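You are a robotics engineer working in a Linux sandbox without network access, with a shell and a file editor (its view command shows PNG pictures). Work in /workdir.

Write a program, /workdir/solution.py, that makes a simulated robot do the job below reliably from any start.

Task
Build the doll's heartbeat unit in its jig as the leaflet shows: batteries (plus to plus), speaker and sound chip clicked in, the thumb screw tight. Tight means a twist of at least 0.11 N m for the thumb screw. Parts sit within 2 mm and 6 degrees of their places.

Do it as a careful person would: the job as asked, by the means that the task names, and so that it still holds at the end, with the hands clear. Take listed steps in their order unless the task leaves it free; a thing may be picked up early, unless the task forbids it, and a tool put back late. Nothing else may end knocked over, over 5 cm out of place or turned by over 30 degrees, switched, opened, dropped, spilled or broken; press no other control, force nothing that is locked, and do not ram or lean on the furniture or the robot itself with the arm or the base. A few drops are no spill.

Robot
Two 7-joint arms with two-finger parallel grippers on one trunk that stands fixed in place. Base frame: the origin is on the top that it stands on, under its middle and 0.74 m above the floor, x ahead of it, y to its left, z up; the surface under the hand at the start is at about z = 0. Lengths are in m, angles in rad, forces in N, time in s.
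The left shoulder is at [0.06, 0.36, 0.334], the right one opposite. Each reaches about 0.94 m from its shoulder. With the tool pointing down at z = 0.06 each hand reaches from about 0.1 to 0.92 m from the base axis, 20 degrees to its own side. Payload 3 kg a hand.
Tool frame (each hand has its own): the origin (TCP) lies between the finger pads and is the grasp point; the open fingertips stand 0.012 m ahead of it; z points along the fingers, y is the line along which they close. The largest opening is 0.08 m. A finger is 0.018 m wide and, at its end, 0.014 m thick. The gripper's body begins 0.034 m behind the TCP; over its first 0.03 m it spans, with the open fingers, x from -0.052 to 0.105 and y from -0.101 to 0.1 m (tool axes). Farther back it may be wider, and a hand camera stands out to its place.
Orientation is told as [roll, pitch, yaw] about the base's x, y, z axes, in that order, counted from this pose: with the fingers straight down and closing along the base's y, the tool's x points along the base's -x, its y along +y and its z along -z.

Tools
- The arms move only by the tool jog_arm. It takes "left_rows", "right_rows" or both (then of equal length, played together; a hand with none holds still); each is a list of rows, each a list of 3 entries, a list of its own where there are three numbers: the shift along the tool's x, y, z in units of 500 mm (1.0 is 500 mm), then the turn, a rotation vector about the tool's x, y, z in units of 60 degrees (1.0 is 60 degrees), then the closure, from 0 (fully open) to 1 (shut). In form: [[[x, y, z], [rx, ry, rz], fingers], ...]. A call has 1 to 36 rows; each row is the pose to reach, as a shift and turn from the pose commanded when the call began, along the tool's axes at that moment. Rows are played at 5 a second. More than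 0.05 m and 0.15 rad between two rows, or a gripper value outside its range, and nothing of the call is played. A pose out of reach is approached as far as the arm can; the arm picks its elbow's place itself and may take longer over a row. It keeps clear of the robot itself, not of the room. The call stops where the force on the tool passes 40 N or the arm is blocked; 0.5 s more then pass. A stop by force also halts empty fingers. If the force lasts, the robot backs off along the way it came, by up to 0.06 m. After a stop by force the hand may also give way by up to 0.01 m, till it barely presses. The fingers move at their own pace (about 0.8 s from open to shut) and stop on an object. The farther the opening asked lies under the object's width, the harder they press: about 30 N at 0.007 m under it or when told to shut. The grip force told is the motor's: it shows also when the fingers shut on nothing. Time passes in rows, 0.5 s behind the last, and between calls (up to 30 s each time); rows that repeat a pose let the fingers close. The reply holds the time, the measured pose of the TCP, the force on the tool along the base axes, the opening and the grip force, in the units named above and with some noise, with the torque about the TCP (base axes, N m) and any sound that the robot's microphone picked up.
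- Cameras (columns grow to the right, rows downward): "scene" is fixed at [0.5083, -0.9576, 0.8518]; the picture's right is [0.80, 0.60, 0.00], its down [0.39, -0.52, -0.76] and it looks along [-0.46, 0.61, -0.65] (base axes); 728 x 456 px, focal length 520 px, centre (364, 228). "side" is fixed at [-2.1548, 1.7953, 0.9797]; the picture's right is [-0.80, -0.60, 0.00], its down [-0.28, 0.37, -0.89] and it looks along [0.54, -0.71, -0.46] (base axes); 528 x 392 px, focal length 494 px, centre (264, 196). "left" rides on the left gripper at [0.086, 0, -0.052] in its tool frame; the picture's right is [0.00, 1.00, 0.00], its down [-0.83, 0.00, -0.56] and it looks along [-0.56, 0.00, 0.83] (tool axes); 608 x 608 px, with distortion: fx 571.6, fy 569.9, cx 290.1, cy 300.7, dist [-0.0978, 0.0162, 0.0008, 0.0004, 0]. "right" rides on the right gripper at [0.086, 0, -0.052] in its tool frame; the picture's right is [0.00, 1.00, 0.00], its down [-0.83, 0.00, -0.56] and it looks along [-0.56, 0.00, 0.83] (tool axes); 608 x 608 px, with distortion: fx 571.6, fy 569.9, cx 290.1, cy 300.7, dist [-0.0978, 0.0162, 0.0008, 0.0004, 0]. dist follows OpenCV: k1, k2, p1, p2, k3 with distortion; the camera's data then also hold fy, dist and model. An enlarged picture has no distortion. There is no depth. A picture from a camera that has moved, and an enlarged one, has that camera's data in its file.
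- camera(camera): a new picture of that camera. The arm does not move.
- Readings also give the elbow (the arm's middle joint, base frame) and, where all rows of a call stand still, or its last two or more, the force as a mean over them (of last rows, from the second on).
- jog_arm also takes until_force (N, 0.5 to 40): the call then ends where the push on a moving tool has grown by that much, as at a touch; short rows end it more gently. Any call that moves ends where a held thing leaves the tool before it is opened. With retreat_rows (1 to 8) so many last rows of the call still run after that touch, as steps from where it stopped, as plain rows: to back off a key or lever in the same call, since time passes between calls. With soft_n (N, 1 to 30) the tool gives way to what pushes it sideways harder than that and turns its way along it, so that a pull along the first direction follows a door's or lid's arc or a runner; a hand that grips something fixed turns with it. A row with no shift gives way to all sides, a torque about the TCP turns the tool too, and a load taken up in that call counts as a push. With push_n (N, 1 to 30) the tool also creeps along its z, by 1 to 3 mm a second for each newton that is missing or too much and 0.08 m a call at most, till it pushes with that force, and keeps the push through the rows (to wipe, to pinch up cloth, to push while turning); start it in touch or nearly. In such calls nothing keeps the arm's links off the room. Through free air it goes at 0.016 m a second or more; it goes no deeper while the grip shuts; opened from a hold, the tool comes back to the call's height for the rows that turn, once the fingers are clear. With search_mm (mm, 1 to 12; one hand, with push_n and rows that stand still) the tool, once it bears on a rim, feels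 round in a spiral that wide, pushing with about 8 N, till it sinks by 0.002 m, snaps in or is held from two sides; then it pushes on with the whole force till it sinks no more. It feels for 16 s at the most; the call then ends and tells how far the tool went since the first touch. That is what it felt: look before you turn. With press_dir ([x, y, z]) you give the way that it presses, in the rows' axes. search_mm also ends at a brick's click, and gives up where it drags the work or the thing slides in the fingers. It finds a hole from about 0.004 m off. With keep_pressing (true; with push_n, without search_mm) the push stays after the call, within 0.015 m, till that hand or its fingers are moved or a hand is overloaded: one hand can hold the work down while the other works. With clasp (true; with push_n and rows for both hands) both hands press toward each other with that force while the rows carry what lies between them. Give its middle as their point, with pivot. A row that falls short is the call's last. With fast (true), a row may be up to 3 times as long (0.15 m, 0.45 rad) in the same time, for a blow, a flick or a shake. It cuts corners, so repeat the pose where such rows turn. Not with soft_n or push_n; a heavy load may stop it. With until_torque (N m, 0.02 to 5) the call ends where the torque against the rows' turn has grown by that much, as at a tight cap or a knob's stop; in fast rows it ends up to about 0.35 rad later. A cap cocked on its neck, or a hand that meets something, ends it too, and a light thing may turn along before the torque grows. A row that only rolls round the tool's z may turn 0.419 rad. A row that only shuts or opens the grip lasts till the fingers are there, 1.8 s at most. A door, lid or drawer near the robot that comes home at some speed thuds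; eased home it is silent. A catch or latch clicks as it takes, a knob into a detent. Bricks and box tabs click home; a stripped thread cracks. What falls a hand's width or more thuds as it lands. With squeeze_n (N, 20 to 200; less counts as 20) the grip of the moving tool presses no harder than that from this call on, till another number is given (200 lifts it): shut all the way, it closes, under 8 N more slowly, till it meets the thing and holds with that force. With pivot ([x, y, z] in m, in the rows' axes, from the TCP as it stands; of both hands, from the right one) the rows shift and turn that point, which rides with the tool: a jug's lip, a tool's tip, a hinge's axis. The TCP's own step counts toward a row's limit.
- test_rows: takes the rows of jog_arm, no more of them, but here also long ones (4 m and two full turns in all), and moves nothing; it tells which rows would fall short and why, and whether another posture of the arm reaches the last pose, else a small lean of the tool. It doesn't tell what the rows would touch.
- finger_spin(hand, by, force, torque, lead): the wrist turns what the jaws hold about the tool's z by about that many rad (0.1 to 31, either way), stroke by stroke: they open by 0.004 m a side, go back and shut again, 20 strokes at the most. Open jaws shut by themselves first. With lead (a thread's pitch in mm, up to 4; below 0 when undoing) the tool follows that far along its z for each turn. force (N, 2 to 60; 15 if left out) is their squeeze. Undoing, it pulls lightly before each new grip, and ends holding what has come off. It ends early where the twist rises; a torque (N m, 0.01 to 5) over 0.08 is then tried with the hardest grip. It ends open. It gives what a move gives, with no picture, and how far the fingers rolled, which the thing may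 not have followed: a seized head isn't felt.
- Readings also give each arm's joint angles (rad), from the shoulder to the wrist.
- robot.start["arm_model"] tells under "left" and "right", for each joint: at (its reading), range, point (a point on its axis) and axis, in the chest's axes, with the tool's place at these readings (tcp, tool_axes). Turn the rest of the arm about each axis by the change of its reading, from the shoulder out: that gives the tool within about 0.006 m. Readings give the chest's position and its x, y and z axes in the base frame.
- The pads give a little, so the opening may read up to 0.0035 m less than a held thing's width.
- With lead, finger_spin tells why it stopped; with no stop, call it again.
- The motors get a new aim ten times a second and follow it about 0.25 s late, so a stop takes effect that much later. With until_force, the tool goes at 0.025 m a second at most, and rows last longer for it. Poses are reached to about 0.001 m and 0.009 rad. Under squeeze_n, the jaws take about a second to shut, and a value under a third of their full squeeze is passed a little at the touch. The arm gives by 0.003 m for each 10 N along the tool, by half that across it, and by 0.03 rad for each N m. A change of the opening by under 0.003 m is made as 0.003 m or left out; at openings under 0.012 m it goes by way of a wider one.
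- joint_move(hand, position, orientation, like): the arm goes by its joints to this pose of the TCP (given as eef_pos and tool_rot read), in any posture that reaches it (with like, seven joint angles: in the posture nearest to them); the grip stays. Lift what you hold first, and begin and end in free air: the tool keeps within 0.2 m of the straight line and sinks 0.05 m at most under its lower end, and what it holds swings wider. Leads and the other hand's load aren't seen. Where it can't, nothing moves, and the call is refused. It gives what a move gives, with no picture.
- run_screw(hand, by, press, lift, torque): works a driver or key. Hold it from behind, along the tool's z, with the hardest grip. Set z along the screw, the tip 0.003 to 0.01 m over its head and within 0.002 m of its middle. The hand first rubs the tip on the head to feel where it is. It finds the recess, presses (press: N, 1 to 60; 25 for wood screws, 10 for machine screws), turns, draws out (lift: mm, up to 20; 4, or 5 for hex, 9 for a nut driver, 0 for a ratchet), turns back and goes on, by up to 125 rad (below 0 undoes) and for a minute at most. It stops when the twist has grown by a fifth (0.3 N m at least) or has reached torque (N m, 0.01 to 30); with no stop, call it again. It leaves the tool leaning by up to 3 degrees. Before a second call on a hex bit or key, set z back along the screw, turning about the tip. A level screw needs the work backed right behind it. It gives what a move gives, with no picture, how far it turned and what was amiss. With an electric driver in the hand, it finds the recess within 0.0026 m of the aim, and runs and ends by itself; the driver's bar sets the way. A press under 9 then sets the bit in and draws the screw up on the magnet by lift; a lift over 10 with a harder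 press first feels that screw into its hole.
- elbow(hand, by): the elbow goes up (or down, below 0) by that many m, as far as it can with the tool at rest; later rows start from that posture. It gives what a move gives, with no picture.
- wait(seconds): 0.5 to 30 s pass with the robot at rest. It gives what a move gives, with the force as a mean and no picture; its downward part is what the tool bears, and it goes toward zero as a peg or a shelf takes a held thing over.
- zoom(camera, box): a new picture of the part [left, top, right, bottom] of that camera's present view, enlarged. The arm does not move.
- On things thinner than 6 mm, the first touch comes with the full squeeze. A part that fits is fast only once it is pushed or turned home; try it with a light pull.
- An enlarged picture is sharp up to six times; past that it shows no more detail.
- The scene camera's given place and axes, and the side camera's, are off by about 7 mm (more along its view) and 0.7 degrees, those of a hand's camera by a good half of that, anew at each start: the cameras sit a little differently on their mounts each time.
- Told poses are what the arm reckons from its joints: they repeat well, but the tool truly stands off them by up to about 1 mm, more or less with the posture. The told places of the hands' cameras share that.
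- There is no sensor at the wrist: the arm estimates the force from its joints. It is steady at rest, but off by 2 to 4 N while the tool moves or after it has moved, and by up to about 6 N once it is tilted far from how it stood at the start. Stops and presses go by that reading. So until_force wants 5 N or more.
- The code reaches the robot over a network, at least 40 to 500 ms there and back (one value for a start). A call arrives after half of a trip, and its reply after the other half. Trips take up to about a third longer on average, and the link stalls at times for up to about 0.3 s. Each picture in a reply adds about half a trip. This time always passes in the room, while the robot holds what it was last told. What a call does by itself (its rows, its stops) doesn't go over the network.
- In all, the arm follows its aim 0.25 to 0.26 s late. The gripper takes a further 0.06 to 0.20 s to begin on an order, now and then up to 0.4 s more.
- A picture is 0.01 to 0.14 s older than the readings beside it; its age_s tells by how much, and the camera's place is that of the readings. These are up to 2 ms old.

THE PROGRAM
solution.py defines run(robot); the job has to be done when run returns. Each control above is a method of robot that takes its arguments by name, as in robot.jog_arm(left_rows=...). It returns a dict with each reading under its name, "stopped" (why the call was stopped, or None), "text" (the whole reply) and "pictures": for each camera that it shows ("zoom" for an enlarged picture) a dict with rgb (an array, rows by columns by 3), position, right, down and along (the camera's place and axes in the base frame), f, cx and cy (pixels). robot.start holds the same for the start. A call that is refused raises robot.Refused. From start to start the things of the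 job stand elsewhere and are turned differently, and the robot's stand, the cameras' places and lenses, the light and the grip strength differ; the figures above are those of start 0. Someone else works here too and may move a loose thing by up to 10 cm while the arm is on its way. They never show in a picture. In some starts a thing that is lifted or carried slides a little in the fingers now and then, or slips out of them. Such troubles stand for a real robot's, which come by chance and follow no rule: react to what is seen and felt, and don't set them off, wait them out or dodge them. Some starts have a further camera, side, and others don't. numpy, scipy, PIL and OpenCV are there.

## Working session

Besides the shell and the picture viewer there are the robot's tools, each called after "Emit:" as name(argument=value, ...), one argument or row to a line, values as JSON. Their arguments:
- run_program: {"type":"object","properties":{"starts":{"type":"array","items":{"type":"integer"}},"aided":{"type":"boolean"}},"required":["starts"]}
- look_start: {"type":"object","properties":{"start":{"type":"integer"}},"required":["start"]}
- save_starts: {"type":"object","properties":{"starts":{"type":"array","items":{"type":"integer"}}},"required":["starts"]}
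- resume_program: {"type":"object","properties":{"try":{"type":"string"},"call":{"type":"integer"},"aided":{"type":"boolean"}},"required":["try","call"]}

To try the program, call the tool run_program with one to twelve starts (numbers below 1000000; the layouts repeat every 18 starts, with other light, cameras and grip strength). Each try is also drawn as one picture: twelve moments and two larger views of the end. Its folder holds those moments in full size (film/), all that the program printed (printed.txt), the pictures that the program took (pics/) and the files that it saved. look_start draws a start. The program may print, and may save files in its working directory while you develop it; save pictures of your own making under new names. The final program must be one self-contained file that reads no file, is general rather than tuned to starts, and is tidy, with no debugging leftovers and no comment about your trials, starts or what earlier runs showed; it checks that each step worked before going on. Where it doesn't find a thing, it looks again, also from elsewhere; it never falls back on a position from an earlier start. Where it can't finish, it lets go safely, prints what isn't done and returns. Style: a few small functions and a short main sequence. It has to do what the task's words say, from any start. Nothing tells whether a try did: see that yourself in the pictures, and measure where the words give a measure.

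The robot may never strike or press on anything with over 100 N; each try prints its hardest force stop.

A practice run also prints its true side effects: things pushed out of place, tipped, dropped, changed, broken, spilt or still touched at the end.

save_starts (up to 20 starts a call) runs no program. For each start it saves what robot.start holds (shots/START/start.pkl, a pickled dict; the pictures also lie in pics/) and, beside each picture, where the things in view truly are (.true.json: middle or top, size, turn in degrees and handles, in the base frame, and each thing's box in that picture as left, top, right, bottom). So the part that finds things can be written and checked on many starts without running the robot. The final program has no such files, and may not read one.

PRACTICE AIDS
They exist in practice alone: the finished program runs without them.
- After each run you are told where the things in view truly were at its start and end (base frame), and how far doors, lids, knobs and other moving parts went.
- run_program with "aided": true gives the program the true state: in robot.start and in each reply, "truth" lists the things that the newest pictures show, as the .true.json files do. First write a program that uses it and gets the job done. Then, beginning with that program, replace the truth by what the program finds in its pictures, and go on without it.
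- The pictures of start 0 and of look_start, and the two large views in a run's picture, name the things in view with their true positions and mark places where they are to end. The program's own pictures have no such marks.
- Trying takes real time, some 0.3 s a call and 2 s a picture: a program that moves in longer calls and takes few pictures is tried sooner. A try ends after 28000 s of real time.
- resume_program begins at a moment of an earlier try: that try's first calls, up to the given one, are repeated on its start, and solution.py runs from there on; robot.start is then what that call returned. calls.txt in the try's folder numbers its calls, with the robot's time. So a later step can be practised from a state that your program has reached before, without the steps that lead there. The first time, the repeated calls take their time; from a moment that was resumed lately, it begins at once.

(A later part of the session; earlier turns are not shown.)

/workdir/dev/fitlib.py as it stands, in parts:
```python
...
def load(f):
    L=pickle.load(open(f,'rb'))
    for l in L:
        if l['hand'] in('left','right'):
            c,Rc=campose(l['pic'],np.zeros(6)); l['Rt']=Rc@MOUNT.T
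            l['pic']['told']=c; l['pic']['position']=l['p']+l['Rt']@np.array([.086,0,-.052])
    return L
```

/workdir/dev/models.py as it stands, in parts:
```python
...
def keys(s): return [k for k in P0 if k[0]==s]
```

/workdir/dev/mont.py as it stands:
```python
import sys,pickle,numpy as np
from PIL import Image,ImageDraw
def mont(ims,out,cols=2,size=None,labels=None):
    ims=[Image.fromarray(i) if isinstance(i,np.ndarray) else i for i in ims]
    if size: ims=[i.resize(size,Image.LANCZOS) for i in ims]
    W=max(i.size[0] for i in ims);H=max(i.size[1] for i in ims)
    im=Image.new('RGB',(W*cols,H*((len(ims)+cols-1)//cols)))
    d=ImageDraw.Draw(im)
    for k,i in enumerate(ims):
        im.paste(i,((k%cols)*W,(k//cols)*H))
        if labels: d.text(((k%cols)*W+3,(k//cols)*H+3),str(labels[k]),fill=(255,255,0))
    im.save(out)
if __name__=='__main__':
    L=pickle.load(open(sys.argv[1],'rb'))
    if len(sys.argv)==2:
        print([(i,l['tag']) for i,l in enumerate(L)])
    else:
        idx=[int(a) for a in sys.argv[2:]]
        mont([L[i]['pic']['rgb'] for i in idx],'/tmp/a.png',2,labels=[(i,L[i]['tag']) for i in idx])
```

View /tmp/a.png

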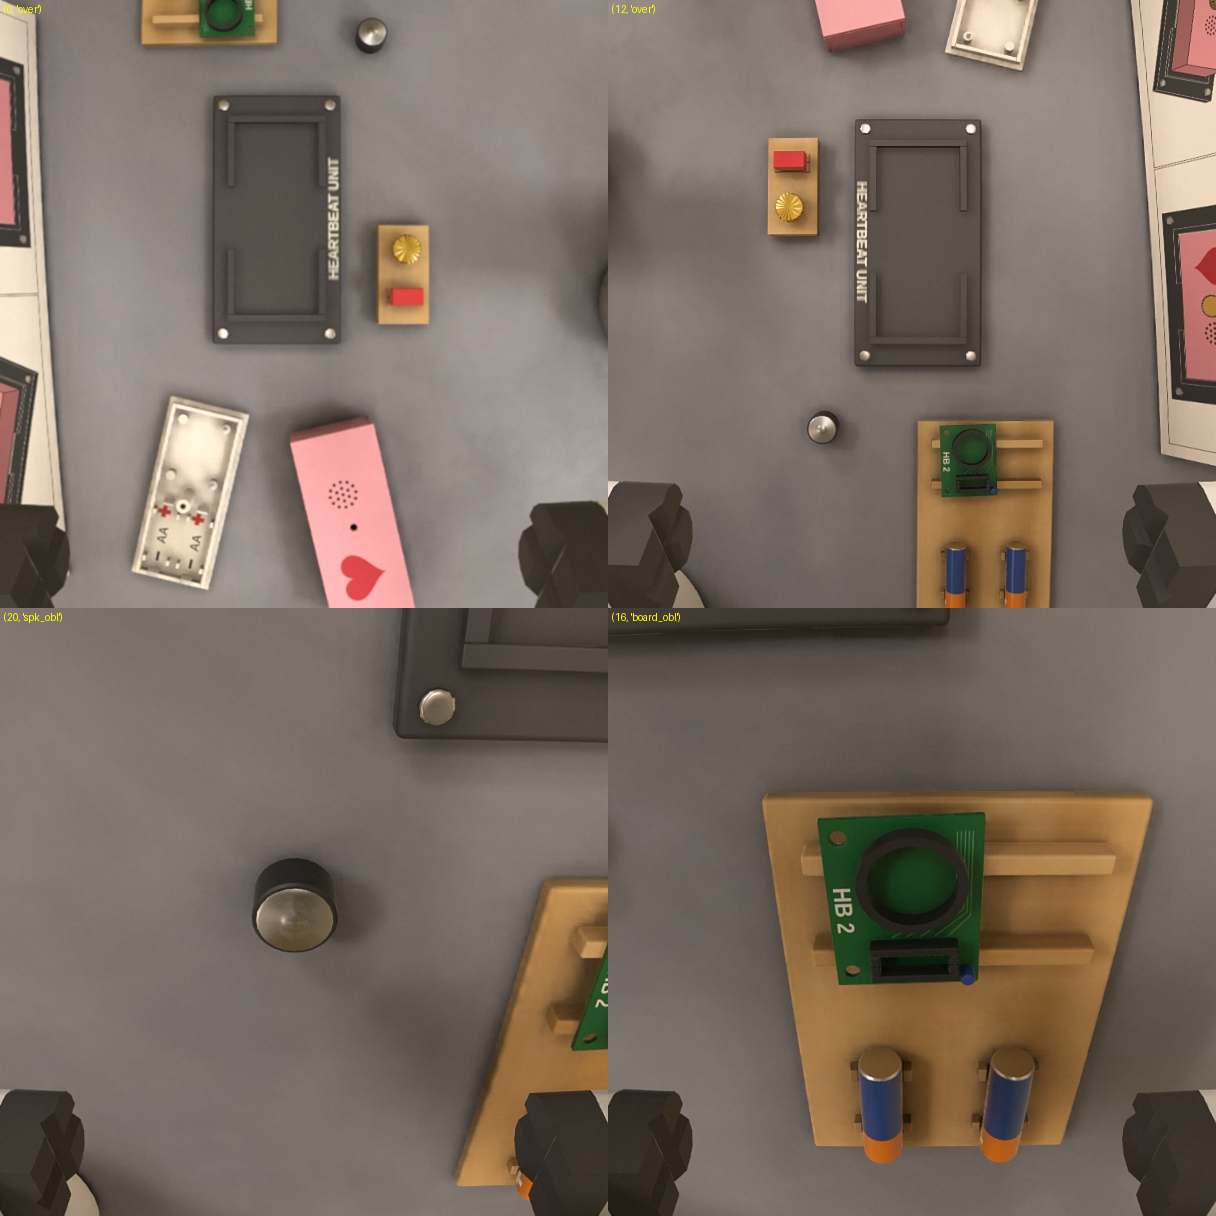

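View /tmp/b.png

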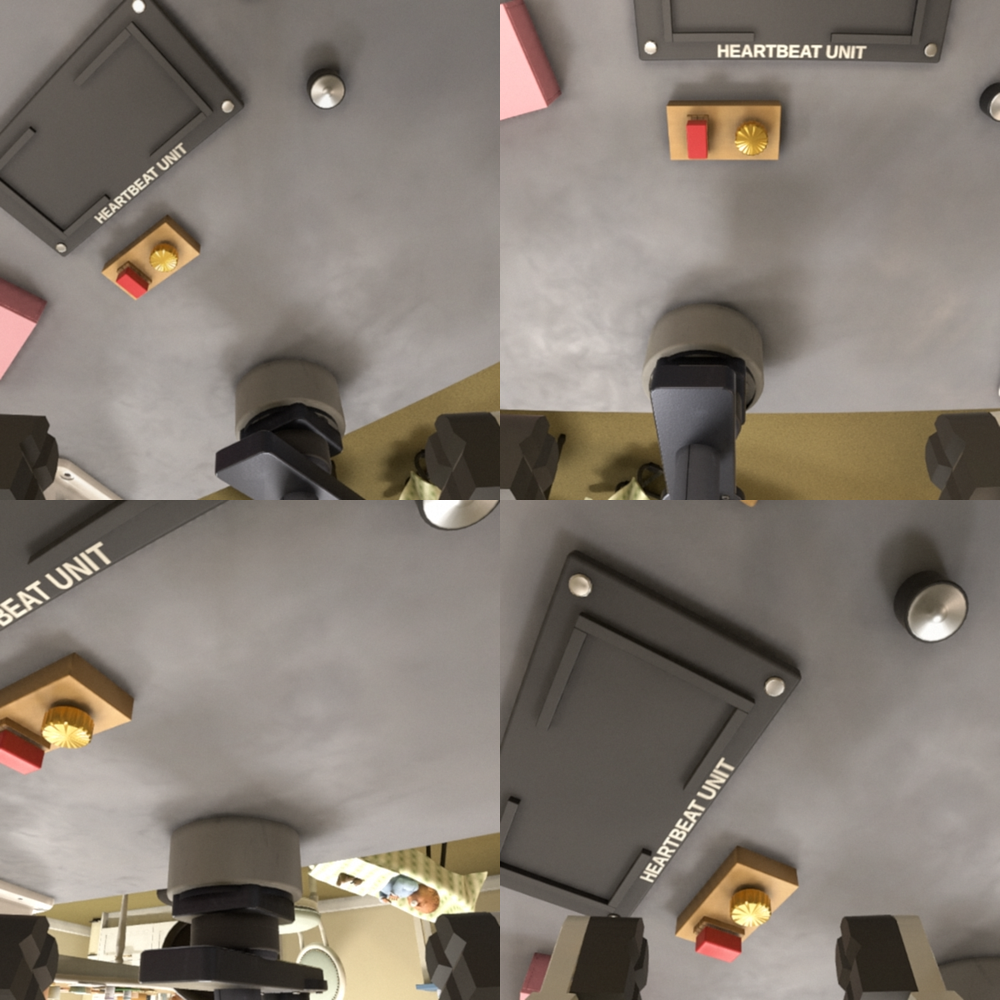

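```bash
cd /workdir/dev; python3 - <<E
import pickle,numpy as np
from scipy.spatial.transform import Rotation as Rot
np.set_printoptions(precision=4,suppress=True,linewidth=200)
for s in (0,1,2,5,9,13):
    st=pickle.load(open(f'../shots/{s}/start.pkl','rb'))
    for h in('left','right'):
        p=st['pictures'][h]; R=Rot.from_euler('xyz',st[h+'_tool_rot']).as_matrix()@np.diag([-1,1,-1])
        print(s,h,R.T@(np.array(p['position'])-st[h+'_eef_pos'])*1e3,R.T@p['along'],R.T@p['right'],p['rgb'].shape,p['f'],p.get('fy'),p['cx'],p['cy'],p.get('dist'),p.get('model'))
print(p.keys()); print([j['range'] for j in st['arm_model']['right']['joints']] if 'joints' in st['arm_model']['right'] else st['arm_model']['right'].keys())
print([j['range'] for j in st['arm_model']['left']['joints']])
E
```

```text
0 left [ 85.2  -0.6 -52.8] [-0.5621  0.0005  0.8271] [-0.0002  1.     -0.0007] (608, 608, 3) 571.6 569.9 290.1 300.7 [-0.0978  0.0162  0.0008  0.0004  0.    ] radial
0 right [ 86.2962  -0.4    -51.9727] [-0.5612  0.0001  0.8276] [0.0004 1.     0.0002] (608, 608, 3) 571.6 569.9 290.1 300.7 [-0.0978  0.0162  0.0008  0.0004  0.    ] radial
1 left [ 87.4  -0.5 -52.4] [-0.5632  0.0005  0.8263] [ 0.0006  1.     -0.0002] (608, 608, 3) 571.6 569.9 290.1 300.7 [-0.0978  0.0162  0.0008  0.0004  0.    ] radial
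1 right [ 86.9002   0.0607 -52.1   ] [-0.5634  0.0004  0.8261] [ 0.0006  1.     -0.0001] (608, 608, 3) 571.6 569.9 290.1 300.7 [-0.0978  0.0162  0.0008  0.0004  0.    ] radial
2 left [ 86.1022  -1.1328 -52.4978] [-0.5619 -0.0003  0.8272] [-0.001   1.     -0.0003] (608, 608, 3) 571.6 569.9 290.1 300.7 [-0.0978  0.0162  0.0008  0.0004  0.    ] radial
2 right [ 86.2961  -0.3695 -51.6735] [-0.5611 -0.0003  0.8277] [0.0001 1.     0.0004] (608, 608, 3) 571.6 569.9 290.1 300.7 [-0.0978  0.0162  0.0008  0.0004  0.    ] radial
5 left [ 85.3   0.3 -52.5] [-0.5625  0.0002  0.8268] [0.0003 1.     0.    ] (608, 608, 3) 571.6 569.9 290.1 300.7 [-0.0978  0.0162  0.0008  0.0004  0.    ] radial
5 right [ 86.   -0.3 -52. ] [-0.5633  0.0008  0.8263] [ 0.0006  1.     -0.0006] (608, 608, 3) 571.6 569.9 290.1 300.7 [-0.0978  0.0162  0.0008  0.0004  0.    ] radial
9 left [ 86.6  -1.4 -52.6] [-0.5629 -0.0003  0.8266] [0.0006 1.     0.0008] (608, 608, 3) 571.6 569.9 290.1 300.7 [-0.0978  0.0162  0.0008  0.0004  0.    ] radial
9 right [ 86.8  -0.2 -52.2] [-0.5632 -0.0006  0.8263] [0.0004 1.     0.0009] (608, 608, 3) 571.6 569.9 290.1 300.7 [-0.0978  0.0162  0.0008  0.0004  0.    ] radial
13 left [ 87.3  -0.9 -52.7] [-0.5627 -0.001   0.8267] [-0.0011  1.      0.0004] (608, 608, 3) 571.6 569.9 290.1 300.7 [-0.0978  0.0162  0.0008  0.0004  0.    ] radial
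13 right [ 86.6963   0.1264 -52.1735] [-0.5621 -0.0001  0.827 ] [-0.0008  1.     -0.0003] (608, 608, 3) 571.6 569.9 290.1 300.7 [-0.0978  0.0162  0.0008  0.0004  0.    ] radial
dict_keys(['position', 'right', 'down', 'along', 'f', 'cx', 'cy', 'fy', 'dist', 'model', 'age_s', 'rgb'])
dict_keys(['at', 'range', 'point', 'axis', 'slides', 'tcp', 'tool_axes'])Traceback (most recent call last):
  File "<stdin>", line 10, in <module>
KeyError: 'joints'
```

```bash
mkdir -p /workdir/src; cd /workdir/src; cat > p1_head.py <<'E'
"""Builds the doll's heartbeat unit in its jig, guided by the hand cameras.

Lengths are in mm and angles in degrees. A pose is a 4 x 4 matrix. In a part's own
frame z is up and, once it is built in, y runs along the case toward the battery bay.
"""
from dataclasses import dataclass, field
from itertools import product

import cv2
import numpy as np
from numpy.linalg import inv, norm
from scipy.optimize import least_squares
from scipy.spatial.transform import Rotation


class Trouble(Exception):
    """A step did not work out."""


# ---------------------------------------------------------------- poses

def pose(x=0.0, y=0.0, z=0.0, roll=0.0, pitch=0.0, yaw=0.0):
    matrix = np.eye(4)
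    matrix[:3, :3] = Rotation.from_euler('xyz', [roll, pitch, yaw], degrees=True).as_matrix()
    matrix[:3, 3] = x, y, z
    return matrix


def numbers(matrix):
    """The x, y, z, roll, pitch and yaw of a pose."""
    return np.r_[matrix[:3, 3], Rotation.from_matrix(matrix[:3, :3]).as_euler('xyz', degrees=True)]


def apply(matrix, points):
    return points @ np.swapaxes(matrix[..., :3, :3], -1, -2) + matrix[..., None, :3, 3]


def turn_between(a, b):
    """The rotation vector from pose a to pose b, in a's axes (rad)."""
    return Rotation.from_matrix(a[:3, :3].T @ b[:3, :3]).as_rotvec()


def blend(a, b, share):
    between = a + (b - a) * share
    between[:3, :3] = a[:3, :3] @ Rotation.from_rotvec(turn_between(a, b) * share).as_matrix()
    return between


def at_height(matrix, z):
    return pose(z=z - matrix[2, 3]) @ matrix


DOWN = pose(pitch=180)      # the tool with its fingers straight down
FINGERTIP = 12.4            # how far the fingers reach beyond the TCP

E
cat > p4_hand.py <<'E'

# ---------------------------------------------------------------- arms

class Hand:
    """One arm with its gripper and camera."""

    def __init__(self, robot, name):
        self.robot, self.name = robot, name
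        self.side = 1 if name == 'right' else -1
        self.shoulder = np.array([60.0, -360.0 * self.side])
        self.read(robot.start)
        self.aim, self.opening = self.tool.copy(), 80.0
        self.mount = inv(self.tool) @ camera_pose(robot.start['pictures'][name])

    def read(self, reply):
        self.tool = pose(*np.multiply(reply[self.name + '_eef_pos'], 1000),
                         *np.degrees(reply[self.name + '_tool_rot'])) @ DOWN
        self.width = reply[self.name + '_grip_width'] * 1000
        self.stopped, self.text = reply.get('stopped'), reply.get('text', '')

    def play(self, path, **options):
        """Plays a list of poses and keeps track of the pose that the arm aims at."""
        closure = float(np.clip(1 - self.opening / 80, 0, 1))
        for first in range(0, len(path), 36):
            rows = [[((inv(self.aim) @ p)[:3, 3] / 500).tolist(),
                     (turn_between(self.aim, p) * 3 / np.pi).tolist(), closure] for p in path[first:first + 36]]
            self.read(self.robot.jog_arm(**{self.name + '_rows': rows}, **options))
            if self.stopped:
                on_line = 'line' in self.stopped
                self.aim = at_height(self.aim, self.tool[2, 3]) if on_line else self.tool.copy()
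                return
            self.aim = path[first:first + 36][-1]

    def line(self, start, goal, step):
        count = max(1, norm((goal - start)[:3, 3]) / step, norm(turn_between(start, goal)) / 0.14)
        return [blend(start, goal, share) for share in np.linspace(0, 1, int(np.ceil(count)) + 1)[1:]]

    def move(self, *goals, step=40):
        """Goes through free air along straight lines."""
        path = [p for a, b in zip((self.aim,) + goals, goals) for p in self.line(a, b, step)]
        self.play(path + [goals[-1]])
        if self.stopped:
            raise Trouble(self.stopped)

    def swing(self, goal):
        """Goes by the joints to a high pose, with the elbow up."""
        x, y, z, *angles = numbers(goal @ DOWN)
        bearing = np.arctan2(y - self.shoulder[1], x - self.shoulder[0])
        posture = [self.side * bearing, 0, 0, 2.3, 0, 0.9, self.side * (bearing - np.radians(angles[2]))]
        self.read(self.robot.joint_move(hand=self.name, position=[x / 1000, y / 1000, z / 1000],
                                        orientation=np.radians(angles).tolist(), like=posture))
        self.aim = goal

    def settle(self, goal, yaw_within):
        """Comes to rest right on a pose. The arm ignores tiny steps, so it hops off and back."""
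        self.move(goal)
        for _ in range(10):
            error = np.r_[(self.tool - goal)[:2, 3], numbers(self.tool @ inv(goal))[5]]
            off = abs(error) > [0.2, 0.2, yaw_within]
            if not off.any():
                return
            dx, dy, yaw = error * off * np.where(abs(error) > [0.6, 0.6, 0.35], 0.8, 0.25)
            self.aim = pose(dx, dy) @ self.aim @ pose(yaw=-yaw)
            hop = pose(2 * off[0], 2 * off[1]) @ goal @ pose(yaw=1.2 * off[2])
            self.play([hop, hop, goal, goal])

    def lower(self, z, force=6, step=2):
        """Goes straight down to a height or until it feels a push; tells whether it did."""
        self.play(self.line(self.aim, at_height(self.aim, z), step), until_force=force)
        return bool(self.stopped)

    def grip(self, opening):
        self.opening = opening
        self.play([self.aim])

    def look(self):
        return View(self.robot.camera(camera=self.name)['pictures'][self.name], self)

E
cat > p3_view.py <<'E'

def camera_pose(picture):
    matrix = pose(*np.multiply(picture['position'], 1000))
    axes = np.transpose([picture['right'], picture['down'], picture['along']])
    matrix[:3, :3] = Rotation.from_matrix(axes).as_matrix()
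    return matrix
E
cat > collect.py <<'E'
import pickle
LOG=[]; OUT=open('out.txt','w')
np.set_printoptions(precision=1,suppress=True,linewidth=200)
def log(*a): print(*a,file=OUT,flush=True)
TR={}
def snap(h,tag):
    r=h.robot.camera(camera=h.name); pic=r['pictures'][h.name]
    LOG.append(dict(tag=tag,hand=h.name,pic=pic,tool=h.tool.copy(),mount=h.mount.copy(),w=h.width,truth=r.get('truth')))
    for t in r.get('truth') or []: TR[t['name'].split()[-1]+('2' if t['name']=='battery' and t['centre'][0]>TR.get('bx',9)+.02 else '')]=t
    log(tag,numbers(h.tool@DOWN),h.stopped)
def tp(n):
    t=TR[n]; return pose(t['centre'][0]*1e3,t['centre'][1]*1e3,0,yaw=t['yaw']+90)
def calib(h,J):
    h.opening=44
    for yaw in (0,170,90):
        if yaw==170: h.move(J@pose(z=100,yaw=90*h.side)@DOWN)
        h.move(J@pose(z=100,yaw=yaw*h.side)@DOWN); snap(h,'cal')
def visit(h,n,T,zs,w,gz=None):
    h.opening=w
    G=T@pose(yaw=90*h.side)@DOWN
    try:
        for z in zs: h.move(at_height(G,z)); snap(h,n)
    except Trouble as e: log('trouble',e)
    if gz: log(h.robot.test_rows(**{h.name+'_rows':[[[0,0,(h.aim[2,3]-gz)/500],[0,0,0],0]]})['text'][:400])
    h.move(at_height(h.aim,100))
def run(robot):
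    L,R=Hand(robot,'left'),Hand(robot,'right')
    for h in (L,R): h.move(at_height(h.aim,370))
    L.swing(pose(300,680,370,yaw=30)@DOWN)
    for k,y in enumerate((-320,-120,80)):
        T=pose(290,y,460,roll=180,yaw=180)@inv(R.mount)
        (R.swing if k==0 else R.move)(T); snap(R,'survey')
    try:
        b=[t for l in LOG for t in l['truth'] if t['name']=='battery']; TR['bx']=min(t['centre'][0] for t in b)
        for t in b: TR['battery2' if t['centre'][0]>TR['bx']+.02 else 'battery']=t
        J=pose(TR['screw']['centre'][0]*1e3+90,TR['screw']['centre'][1]*1e3-23,0)
        R.swing(J@pose(z=220,yaw=45)@DOWN); calib(R,J)
        visit(R,'case',tp('case'),(90,48),68,13.3)
        visit(R,'lid',tp('lid'),(100,48),68,20)
        R.move(at_height(J@pose(yaw=90)@DOWN,250)); R.swing(pose(300,-680,370,yaw=-30)@DOWN)
        L.swing(J@pose(z=250,yaw=-45)@DOWN); calib(L,J)
        visit(L,'screw',tp('screw'),(80,45),30)
        visit(L,'chip',tp('chip'),(80,45),32)
        T=tp('speaker'); visit(L,'speaker',pose(*T[:3,3]),(80,35),32)
        visit(L,'board',tp('board'),(80,42),50)
        if TR['battery']['centre'][1]>-.4: visit(L,'battery',tp('battery'),(80,40),24)
    finally: pickle.dump(LOG,open('log.pkl','wb'))
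E
cat p1_head.py p3_view.py p4_hand.py collect.py > ../solution.py
```

```text
(no output)
```

Emit:
run_program(
  starts=[0,2,9],
  aided=true,
)

```text
start 0: the program ran to its end; ended at 85 s after 64 calls; force stops 0; side effects: none; picture: runs/015_start0/film.png
truly, at the start (base frame, m): heartbeat case middle [0.322, 0.143, 0.014], turned -84.0 degrees; circuit board middle [0.33, -0.216, 0.018], turned -89.0 degrees; heartbeat lid middle [0.123, 0.014, 0.014], turned -109.0 degrees; battery middle [0.318, -0.305, 0.013], turned -90.0 degrees; battery middle [0.362, -0.305, 0.013], turned -90.0 degrees; speaker middle [0.187, -0.175, 0.007], turned -63.0 degrees; sound chip middle [0.2, -0.004, 0.019], turned -90.0 degrees; thumb screw middle [0.2, -0.037, 0.015], turned -90.0 degrees; leaflet middle [0.559, -0.155, 0.133], turned -91.0 degrees; hollow doll leg middle [0.309, 0.312, 0.016], turned -90.0 degrees
truly, at the end (base frame, m): heartbeat case middle [0.276, 0.166, 0.014], turned -84.0 degrees; circuit board middle [0.33, -0.216, 0.018], turned -89.0 degrees; heartbeat lid middle [0.123, 0.014, 0.014], turned -109.0 degrees; battery middle [0.318, -0.305, 0.013], turned -90.0 degrees; battery middle [0.362, -0.305, 0.013], turned -90.0 degrees; leaflet middle [0.559, -0.155, 0.133], turned -91.0 degrees

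start 2: the program ran to its end; ended at 83 s after 64 calls; force stops 0; side effects: none; picture: runs/015_start2/film.png
truly, at the start (base frame, m): heartbeat case middle [0.331, 0.182, 0.014], turned -68.0 degrees; circuit board middle [0.34, -0.22, 0.018], turned -90.0 degrees; heartbeat lid middle [0.108, 0.061, 0.014], turned -97.0 degrees; battery middle [0.318, -0.305, 0.013], turned -90.0 degrees; battery middle [0.362, -0.305, 0.013], turned -90.0 degrees; speaker middle [0.148, -0.112, 0.007], turned -87.0 degrees; leaflet middle [0.559, -0.009, 0.133], turned -87.0 degrees; hollow doll leg middle [0.309, 0.312, 0.016], turned -90.0 degrees
truly, at the end (base frame, m): heartbeat case middle [0.331, 0.182, 0.014], turned -68.0 degrees; circuit board middle [0.34, -0.22, 0.018], turned -90.0 degrees; heartbeat lid middle [0.108, 0.061, 0.014], turned -97.0 degrees; battery middle [0.318, -0.305, 0.013], turned -90.0 degrees; battery middle [0.362, -0.305, 0.013], turned -90.0 degrees; leaflet middle [0.559, -0.009, 0.133], turned -87.0 degrees

start 9: the program ran to its end; ended at 74 s after 59 calls; force stops 0; side effects: none; picture: runs/015_start9/film.png
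truly, at the start (base frame, m): heartbeat case middle [0.477, -0.01, 0.014], turned -65.0 degrees; circuit board middle [0.395, -0.372, 0.018], turned -89.0 degrees; heartbeat lid middle [0.143, -0.114, 0.014], turned -128.0 degrees; battery middle [0.368, -0.455, 0.013], turned -90.0 degrees; battery middle [0.412, -0.455, 0.013], turned -90.0 degrees; leaflet middle [0.569, -0.333, 0.133], turned -89.0 degrees; hollow doll leg middle [0.359, 0.162, 0.016], turned -90.0 degrees
truly, at the end (base frame, m): heartbeat case middle [0.477, -0.01, 0.014], turned -65.0 degrees; circuit board middle [0.395, -0.372, 0.018], turned -89.0 degrees; heartbeat lid middle [0.143, -0.114, 0.014], turned -128.0 degrees; battery middle [0.368, -0.455, 0.013], turned -90.0 degrees; battery middle [0.412, -0.455, 0.013], turned -90.0 degrees; leaflet middle [0.569, -0.333, 0.133], turned -89.0 degrees
```

```bash
cd /workdir/dev; ./o 015_start0 420;  ./o 015_start2 420 | sed -n 9,14p; ./o 015_start9 420
```

```text
015_start0
survey [ 289.8 -278.   368.3   -0.2   34.    90. ] None
survey [289.7 -77.  368.8  -0.1  34.2  89.9] None
survey [289.7 122.4 368.5  -0.1  34.2  89.9] None
cal [290.3 -60.  100.   -0.2   0.1   0. ] None
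cal [290.1 -60.1  99.8  -0.2  -0.  170.2] None
cal [290.1 -60.5 100.    0.2   0.   90. ] None
case [322.1 143.   89.9  -0.1  -0.   95.7] None
case [322.3 143.   48.2   0.1   0.1  96.2] None
every row is in reach
lid [123.3  13.5  99.3  -0.2   0.1  71. ] None
lid [122.6  13.5  48.3   0.   -0.   71.1] None
every row is in reach
cal [290.4 -59.5  99.5   0.1   0.    0.2] None
cal [ 290.   -59.6   99.8    0.    -0.1 -170.1] None
cal [289.8 -59.7 100.    0.   -0.  -90. ] None
screw [200.1 -36.7  80.    0.1  -0.  -90.1] None
screw [199.5 -36.6  45.1   0.    0.1 -90.1] None
chip [200.   -3.6  80.1   0.   -0.  -90.1] None
chip [199.5  -3.8  45.    0.    0.1 -90.1] None
speaker [ 186.4 -175.    79.6    0.     0.1  -90.1] None
speaker [ 186.4 -174.8   34.6    0.     0.1  -90.1] None
board [ 330.7 -215.8   79.6    0.    -0.1  -88.9] None
board [ 329.6 -216.    42.4    0.1   -0.1  -89. ] None
battery [ 316.9 -305.    79.8   -0.1    0.1  -89.9] None
battery [ 317.9 -305.    40.2   -0.1    0.1  -89.8] None
case [331.1 182.   47.6  -0.2   0.1 112.1] None
every row is in reach
lid [108.2  60.8 100.4  -0.1  -0.1  82.9] None
lid [108.1  60.7  47.3  -0.1  -0.1  83. ] None
every row is in reach
cal [289.7 -59.7  99.9   0.2  -0.    0.1] None
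015_start9
survey [ 290.1 -277.2  367.9    0.    34.2   90.1] None
survey [289.7 -77.3 367.5   0.   34.3  90.1] None
survey [289.4 122.7 367.6  -0.   34.2  90. ] None
cal [ 339.9 -209.7  100.     0.    -0.     0.1] None
cal [ 339.5 -209.7  100.6    0.1    0.1  170.2] None
cal [ 339.7 -210.2  100.2    0.2   -0.    89.9] None
case [477.  -10.   89.9   0.1   0.2 114.8] None
case [476.5 -10.3  47.5   0.1   0.1 115.1] None
every row is in reach
lid [ 142.8 -114.   100.    -0.1    0.1   52. ] None
lid [ 143.  -113.8   48.1   -0.1    0.2   52. ] None
every row is in reach
cal [ 340.5 -209.9  100.     0.2   -0.     0.2] None
cal [ 339.6 -209.6  100.1   -0.1   -0.  -170.1] None
cal [ 340.1 -210.1  100.1   -0.1    0.2  -90. ] None
screw [ 249.4 -187.    80.     0.     0.1  -90. ] None
screw [ 250.3 -187.4   45.1    0.     0.1  -90. ] None
chip [ 250.  -154.3   80.5    0.    -0.   -90. ] None
chip [ 250.2 -154.1   44.8    0.     0.1  -90. ] None
speaker [ 210.9 -231.3   79.8    0.     0.1  -90. ] None
speaker [ 210.9 -231.    35.2    0.     0.1  -90. ] None
board [ 394.8 -371.2   79.5   -0.1   -0.1  -89.2] None
board [ 393.9 -370.    41.9    0.3   -0.1  -88.8] None
```

Emit:
run_program(
  starts=[1,4,5,6,7,8,10,11,12,13,14,15],
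  aided=true,
)

```text
start 1: the program ran to its end; ended at 80 s after 64 calls; force stops 0; side effects: none; picture: runs/016_start1/film.png
truly, at the start (base frame, m): heartbeat case middle [0.325, 0.145, 0.014], turned -72.0 degrees; circuit board middle [0.35, -0.218, 0.018], turned -84.0 degrees; heartbeat lid middle [0.198, 0.12, 0.014], turned -115.0 degrees; battery middle [0.318, -0.305, 0.013], turned -90.0 degrees; battery middle [0.362, -0.305, 0.013], turned -90.0 degrees; speaker middle [0.148, -0.127, 0.007], turned -108.0 degrees; leaflet middle [0.558, -0.046, 0.133], turned -95.0 degrees; hollow doll leg middle [0.309, 0.312, 0.016], turned -90.0 degrees; hollow doll head middle [0.31, 0.395, 0.031], turned -90.0 degrees
truly, at the end (base frame, m): heartbeat case middle [0.325, 0.145, 0.014], turned -72.0 degrees; circuit board middle [0.35, -0.218, 0.018], turned -84.0 degrees; heartbeat lid middle [0.198, 0.12, 0.014], turned -115.0 degrees; battery middle [0.318, -0.305, 0.013], turned -90.0 degrees; battery middle [0.362, -0.305, 0.013], turned -90.0 degrees; speaker middle [0.148, -0.127, 0.007], turned -108.0 degrees; leaflet middle [0.558, -0.046, 0.133], turned -95.0 degrees

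start 4: the program ran to its end; ended at 76 s after 64 calls; force stops 0; side effects: none; picture: runs/016_start4/film.png
truly, at the start (base frame, m): heartbeat case middle [0.361, 0.168, 0.014], turned -86.0 degrees; circuit board middle [0.353, -0.222, 0.018], turned -94.0 degrees; heartbeat lid middle [0.183, 0.101, 0.014], turned -84.0 degrees; battery middle [0.318, -0.305, 0.013], turned -90.0 degrees; battery middle [0.362, -0.305, 0.013], turned -90.0 degrees; speaker middle [0.183, -0.112, 0.007], turned -111.0 degrees; leaflet middle [0.555, 0.013, 0.133], turned -97.0 degrees; hollow doll leg middle [0.309, 0.312, 0.016], turned -90.0 degrees
truly, at the end (base frame, m): heartbeat case middle [0.361, 0.168, 0.014], turned -86.0 degrees; circuit board middle [0.353, -0.222, 0.018], turned -94.0 degrees; heartbeat lid middle [0.183, 0.101, 0.014], turned -84.0 degrees; battery middle [0.318, -0.305, 0.013], turned -90.0 degrees; battery middle [0.362, -0.305, 0.013], turned -90.0 degrees; leaflet middle [0.555, 0.013, 0.133], turned -97.0 degrees

start 5: the program ran to its end; ended at 81 s after 64 calls; force stops 0; side effects: none; picture: runs/016_start5/film.png
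truly, at the start (base frame, m): heartbeat case middle [0.368, 0.128, 0.014], turned -96.0 degrees; circuit board middle [0.34, -0.22, 0.018], turned -90.0 degrees; heartbeat lid middle [0.217, 0.145, 0.014], turned -92.0 degrees; battery middle [0.318, -0.305, 0.013], turned -90.0 degrees; battery middle [0.362, -0.305, 0.013], turned -90.0 degrees; speaker middle [0.178, -0.097, 0.007], turned -99.0 degrees; leaflet middle [0.554, -0.021, 0.133], turned -85.0 degrees; hollow doll leg middle [0.309, 0.312, 0.016], turned -90.0 degrees; hollow doll head middle [0.31, 0.395, 0.031], turned -90.0 degrees
truly, at the end (base frame, m): heartbeat case middle [0.368, 0.128, 0.014], turned -96.0 degrees; circuit board middle [0.34, -0.22, 0.018], turned -90.0 degrees; heartbeat lid middle [0.217, 0.145, 0.014], turned -92.0 degrees; battery middle [0.318, -0.305, 0.013], turned -90.0 degrees; battery middle [0.362, -0.305, 0.013], turned -90.0 degrees; speaker middle [0.178, -0.097, 0.007], turned -99.0 degrees; leaflet middle [0.554, -0.021, 0.133], turned -85.0 degrees

start 6: the program ran to its end; ended at 77 s after 64 calls; force stops 0; side effects: none; picture: runs/016_start6/film.png
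truly, at the start (base frame, m): heartbeat case middle [0.324, 0.131, 0.014], turned -93.0 degrees; circuit board middle [0.34, -0.22, 0.018], turned -90.0 degrees; heartbeat lid middle [0.177, 0.139, 0.014], turned -81.0 degrees; battery middle [0.318, -0.305, 0.013], turned -90.0 degrees; battery middle [0.362, -0.305, 0.013], turned -90.0 degrees; speaker middle [0.225, -0.19, 0.007], turned -67.0 degrees; leaflet middle [0.558, -0.067, 0.133], turned -85.0 degrees; hollow doll leg middle [0.309, 0.312, 0.016], turned -90.0 degrees; hollow doll head middle [0.31, 0.395, 0.031], turned -90.0 degrees
truly, at the end (base frame, m): heartbeat case middle [0.324, 0.131, 0.014], turned -93.0 degrees; circuit board middle [0.34, -0.22, 0.018], turned -90.0 degrees; heartbeat lid middle [0.177, 0.139, 0.014], turned -81.0 degrees; battery middle [0.318, -0.305, 0.013], turned -90.0 degrees; battery middle [0.362, -0.305, 0.013], turned -90.0 degrees; leaflet middle [0.558, -0.067, 0.133], turned -85.0 degrees

start 7: the program ran to its end; ended at 92 s after 64 calls; force stops 0; side effects: none; picture: runs/016_start7/film.png
truly, at the start (base frame, m): heartbeat case middle [0.342, 0.142, 0.014], turned -90.0 degrees; circuit board middle [0.342, -0.223, 0.018], turned -92.0 degrees; heartbeat lid middle [0.213, 0.128, 0.014], turned -66.0 degrees; battery middle [0.318, -0.305, 0.013], turned -90.0 degrees; battery middle [0.362, -0.305, 0.013], turned -90.0 degrees; speaker middle [0.215, -0.083, 0.007], turned -85.0 degrees; sound chip middle [0.2, -0.004, 0.019], turned -90.0 degrees; thumb screw middle [0.2, -0.037, 0.015], turned -90.0 degrees; leaflet middle [0.551, -0.046, 0.133], turned -87.0 degrees; hollow doll leg middle [0.309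, 0.312, 0.016], turned -90.0 degrees
truly, at the end (base frame, m): heartbeat case middle [0.405, 0.124, 0.014], turned -92.0 degrees; circuit board middle [0.342, -0.223, 0.018], turned -92.0 degrees; heartbeat lid middle [0.213, 0.128, 0.014], turned -66.0 degrees; battery middle [0.318, -0.305, 0.013], turned -90.0 degrees; battery middle [0.362, -0.305, 0.013], turned -90.0 degrees; leaflet middle [0.551, -0.046, 0.133], turned -87.0 degrees

start 8: the program ran to its end; ended at 74 s after 64 calls; force stops 0; side effects: none; picture: runs/016_start8/film.png
truly, at the start (base frame, m): heartbeat case middle [0.355, 0.148, 0.014], turned -84.0 degrees; circuit board middle [0.335, -0.224, 0.018], turned -86.0 degrees; heartbeat lid middle [0.244, 0.16, 0.014], turned -75.0 degrees; speaker middle [0.143, -0.087, 0.007], turned -120.0 degrees; leaflet middle [0.559, -0.148, 0.133], turned -95.0 degrees; hollow doll leg middle [0.309, 0.312, 0.016], turned -90.0 degrees; hollow doll head middle [0.31, 0.395, 0.031], turned -90.0 degrees
truly, at the end (base frame, m): heartbeat case middle [0.355, 0.148, 0.014], turned -84.0 degrees; circuit board middle [0.335, -0.224, 0.018], turned -86.0 degrees; heartbeat lid middle [0.244, 0.16, 0.014], turned -75.0 degrees; battery middle [0.318, -0.305, 0.013], turned -90.0 degrees; battery middle [0.362, -0.305, 0.013], turned -90.0 degrees; leaflet middle [0.559, -0.148, 0.133], turned -95.0 degrees

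start 10: the program ran to its end; ended at 99 s after 64 calls; force stops 0; side effects: none; picture: runs/016_start10/film.png
truly, at the start (base frame, m): heartbeat case middle [0.343, 0.144, 0.014], turned -116.0 degrees; circuit board middle [0.34, -0.22, 0.018], turned -90.0 degrees; heartbeat lid middle [0.16, 0.133, 0.014], turned -95.0 degrees; battery middle [0.318, -0.305, 0.013], turned -90.0 degrees; battery middle [0.362, -0.305, 0.013], turned -90.0 degrees; speaker middle [0.189, -0.144, 0.007], turned -63.0 degrees; sound chip middle [0.2, -0.004, 0.019], turned -90.0 degrees; thumb screw middle [0.2, -0.037, 0.015], turned -90.0 degrees; leaflet middle [0.554, 0.079, 0.133], turned -92.0 degrees; hollow doll leg middle [0.309, 0.312, 0.016], turned -90.0 degrees; hollow doll head middle [0.31, 0.395, 0.031], turned -90.0 degrees
truly, at the end (base frame, m): heartbeat case middle [0.343, 0.144, 0.014], turned -116.0 degrees; circuit board middle [0.34, -0.22, 0.018], turned -90.0 degrees; heartbeat lid middle [0.16, 0.133, 0.014], turned -95.0 degrees; battery middle [0.318, -0.305, 0.013], turned -90.0 degrees; battery middle [0.362, -0.305, 0.013], turned -90.0 degrees; speaker middle [0.189, -0.144, 0.007], turned -63.0 degrees; sound chip middle [0.2, -0.004, 0.019], turned -90.0 degrees; thumb screw middle [0.2, -0.037, 0.015], turned -90.0 degrees; leaflet middle [0.554, 0.079, 0.133], turned -92.0 degrees

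start 11: the program ran to its end; ended at 76 s after 64 calls; force stops 0; side effects: none; picture: runs/016_start11/film.png
truly, at the start (base frame, m): heartbeat case middle [0.374, 0.129, 0.014], turned -75.0 degrees; circuit board middle [0.343, -0.217, 0.018], turned -88.0 degrees; heartbeat lid middle [0.176, 0.109, 0.014], turned -116.0 degrees; battery middle [0.318, -0.305, 0.013], turned -90.0 degrees; battery middle [0.362, -0.305, 0.013], turned -90.0 degrees; speaker middle [0.241, -0.184, 0.007], turned -70.0 degrees; sound chip middle [0.2, -0.004, 0.019], turned -90.0 degrees; thumb screw middle [0.2, -0.037, 0.015], turned -90.0 degrees; leaflet middle [0.563, 0.025, 0.133], turned -93.0 degrees; hollow doll leg middle [0.309, 0.312, 0.016], turned -90.0 degrees; hollow doll head middle [0.31, 0.395, 0.031], turned -90.0 degrees
truly, at the end (base frame, m): heartbeat case middle [0.374, 0.129, 0.014], turned -75.0 degrees; circuit board middle [0.343, -0.217, 0.018], turned -88.0 degrees; heartbeat lid middle [0.176, 0.109, 0.014], turned -116.0 degrees; battery middle [0.318, -0.305, 0.013], turned -90.0 degrees; battery middle [0.362, -0.305, 0.013], turned -90.0 degrees; speaker middle [0.241, -0.184, 0.007], turned -70.0 degrees; sound chip middle [0.2, -0.004, 0.019], turned -90.0 degrees; thumb screw middle [0.2, -0.037, 0.015], turned -90.0 degrees; leaflet middle [0.563, 0.025, 0.133], turned -93.0 degrees

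start 12: the program ran to its end; ended at 92 s after 64 calls; force stops 0; side effects: none; picture: runs/016_start12/film.png
truly, at the start (base frame, m): heartbeat case middle [0.371, 0.123, 0.014], turned -100.0 degrees; circuit board middle [0.34, -0.22, 0.018], turned -90.0 degrees; heartbeat lid middle [0.263, 0.176, 0.014], turned -94.0 degrees; battery middle [0.318, -0.305, 0.013], turned -90.0 degrees; battery middle [0.362, -0.305, 0.013], turned -90.0 degrees; speaker middle [0.133, -0.064, 0.007], turned -57.0 degrees; sound chip middle [0.2, -0.004, 0.019], turned -90.0 degrees; thumb screw middle [0.2, -0.037, 0.015], turned -90.0 degrees; leaflet middle [0.546, -0.05, 0.133], turned -92.0 degrees; hollow doll leg middle [0.309, 0.312, 0.016], turned -90.0 degrees; hollow doll head middle [0.31, 0.395, 0.031], turned -90.0 degrees
truly, at the end (base frame, m): heartbeat case middle [0.371, 0.123, 0.014], turned -100.0 degrees; circuit board middle [0.34, -0.22, 0.018], turned -90.0 degrees; heartbeat lid middle [0.263, 0.176, 0.014], turned -94.0 degrees; battery middle [0.318, -0.305, 0.013], turned -90.0 degrees; battery middle [0.362, -0.305, 0.013], turned -90.0 degrees; speaker middle [0.133, -0.064, 0.007], turned -57.0 degrees; sound chip middle [0.2, -0.004, 0.019], turned -90.0 degrees; thumb screw middle [0.2, -0.037, 0.015], turned -90.0 degrees; leaflet middle [0.546, -0.05, 0.133], turned -92.0 degrees

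start 13: the program ran to its end; ended at 90 s after 64 calls; force stops 0; side effects: none; picture: runs/016_start13/film.png
truly, at the start (base frame, m): heartbeat case middle [0.387, 0.136, 0.014], turned -59.0 degrees; circuit board middle [0.344, -0.222, 0.018], turned -88.0 degrees; heartbeat lid middle [0.222, 0.161, 0.014], turned -124.0 degrees; battery middle [0.318, -0.305, 0.013], turned -90.0 degrees; battery middle [0.362, -0.305, 0.013], turned -90.0 degrees; speaker middle [0.22, -0.199, 0.007], turned -74.0 degrees; sound chip middle [0.2, -0.004, 0.019], turned -90.0 degrees; thumb screw middle [0.2, -0.037, 0.015], turned -90.0 degrees; leaflet middle [0.569, -0.18, 0.133], turned -94.0 degrees; hollow doll leg middle [0.309, 0.312, 0.016], turned -90.0 degrees; hollow doll head middle [0.31, 0.395, 0.031], turned -90.0 degrees
truly, at the end (base frame, m): heartbeat case middle [0.387, 0.136, 0.014], turned -59.0 degrees; circuit board middle [0.344, -0.222, 0.018], turned -88.0 degrees; heartbeat lid middle [0.222, 0.161, 0.014], turned -124.0 degrees; battery middle [0.318, -0.305, 0.013], turned -90.0 degrees; battery middle [0.362, -0.305, 0.013], turned -90.0 degrees; speaker middle [0.22, -0.199, 0.007], turned -74.0 degrees; sound chip middle [0.2, -0.004, 0.019], turned -90.0 degrees; thumb screw middle [0.2, -0.037, 0.015], turned -90.0 degrees; leaflet middle [0.569, -0.18, 0.133], turned -94.0 degrees

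start 14: the program ran to its end; ended at 88 s after 64 calls; force stops 0; side effects: none; picture: runs/016_start14/film.png
truly, at the start (base frame, m): heartbeat case middle [0.338, 0.171, 0.014], turned -84.0 degrees; circuit board middle [0.34, -0.22, 0.018], turned -90.0 degrees; heartbeat lid middle [0.146, 0.136, 0.014], turned -109.0 degrees; battery middle [0.318, -0.305, 0.013], turned -90.0 degrees; battery middle [0.362, -0.305, 0.013], turned -90.0 degrees; speaker middle [0.19, -0.145, 0.007], turned -52.0 degrees; sound chip middle [0.2, -0.004, 0.019], turned -90.0 degrees; thumb screw middle [0.2, -0.037, 0.015], turned -90.0 degrees; leaflet middle [0.546, 0.04, 0.133], turned -81.0 degrees; hollow doll leg middle [0.309, 0.312, 0.016], turned -90.0 degrees; hollow doll head middle [0.31, 0.395, 0.031], turned -90.0 degrees
truly, at the end (base frame, m): heartbeat case middle [0.338, 0.171, 0.014], turned -84.0 degrees; circuit board middle [0.34, -0.22, 0.018], turned -90.0 degrees; heartbeat lid middle [0.146, 0.136, 0.014], turned -109.0 degrees; battery middle [0.318, -0.305, 0.013], turned -90.0 degrees; battery middle [0.362, -0.305, 0.013], turned -90.0 degrees; speaker middle [0.19, -0.145, 0.007], turned -52.0 degrees; sound chip middle [0.2, -0.004, 0.019], turned -90.0 degrees; thumb screw middle [0.2, -0.037, 0.015], turned -90.0 degrees; leaflet middle [0.546, 0.04, 0.133], turned -81.0 degrees

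start 15: the program ran to its end; ended at 75 s after 64 calls; force stops 0; side effects: none; picture: runs/016_start15/film.png
truly, at the start (base frame, m): heartbeat case middle [0.409, 0.127, 0.014], turned -112.0 degrees; circuit board middle [0.34, -0.22, 0.018], turned -90.0 degrees; heartbeat lid middle [0.241, 0.164, 0.014], turned -103.0 degrees; battery middle [0.318, -0.305, 0.013], turned -90.0 degrees; battery middle [0.362, -0.305, 0.013], turned -90.0 degrees; speaker middle [0.207, -0.113, 0.007], turned -60.0 degrees; leaflet middle [0.582, -0.102, 0.133], turned -89.0 degrees; hollow doll leg middle [0.309, 0.312, 0.016], turned -90.0 degrees
truly, at the end (base frame, m): heartbeat case middle [0.409, 0.127, 0.014], turned -112.0 degrees; circuit board middle [0.34, -0.22, 0.018], turned -90.0 degrees; heartbeat lid middle [0.241, 0.164, 0.014], turned -103.0 degrees; battery middle [0.318, -0.305, 0.013], turned -90.0 degrees; battery middle [0.362, -0.305, 0.013], turned -90.0 degrees; speaker middle [0.207, -0.113, 0.007], turned -60.0 degrees; leaflet middle [0.582, -0.102, 0.133], turned -89.0 degrees
```

```bash
cd /workdir/dev; cat > moved.py <<E
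import pickle,glob,numpy as np,sys
for f in sorted(glob.glob('../runs/01[56]*/log.pkl')):
    L=pickle.load(open(f,'rb')); last={}
    for i,l in enumerate(L):
        for t in l['truth']:
            n=t['name']
            if n in('battery','leaflet'): continue
            if n in last and np.linalg.norm(np.subtract(t['centre'],last[n][1]))>.003: print(f[8:-8],n,last[n],'->',i,l['tag'],t['centre'],t['yaw'])
            last[n]=(i,t['centre'],t['yaw'])
E
python3 moved.py; grep -h -v "None\|every row" ../runs/016*/out.txt | cut -c1-300
python3 - <<E
import pickle,glob
from mont import mont
fs=sorted(glob.glob('../runs/01[56]*/log.pkl'))
mont([pickle.load(open(f,'rb'))[1]['pic']['rgb'] for f in fs],'/tmp/a.png',4,size=(340,340),labels=[f[8:-8] for f in fs])
E
```

```text
015_start0 heartbeat case (5, [0.322, 0.143, 0.014], -84.0) -> 6 case [0.276, 0.166, 0.014] -84.0
016_start7 heartbeat case (5, [0.342, 0.142, 0.014], -90.0) -> 6 case [0.405, 0.124, 0.014] -92.0
```

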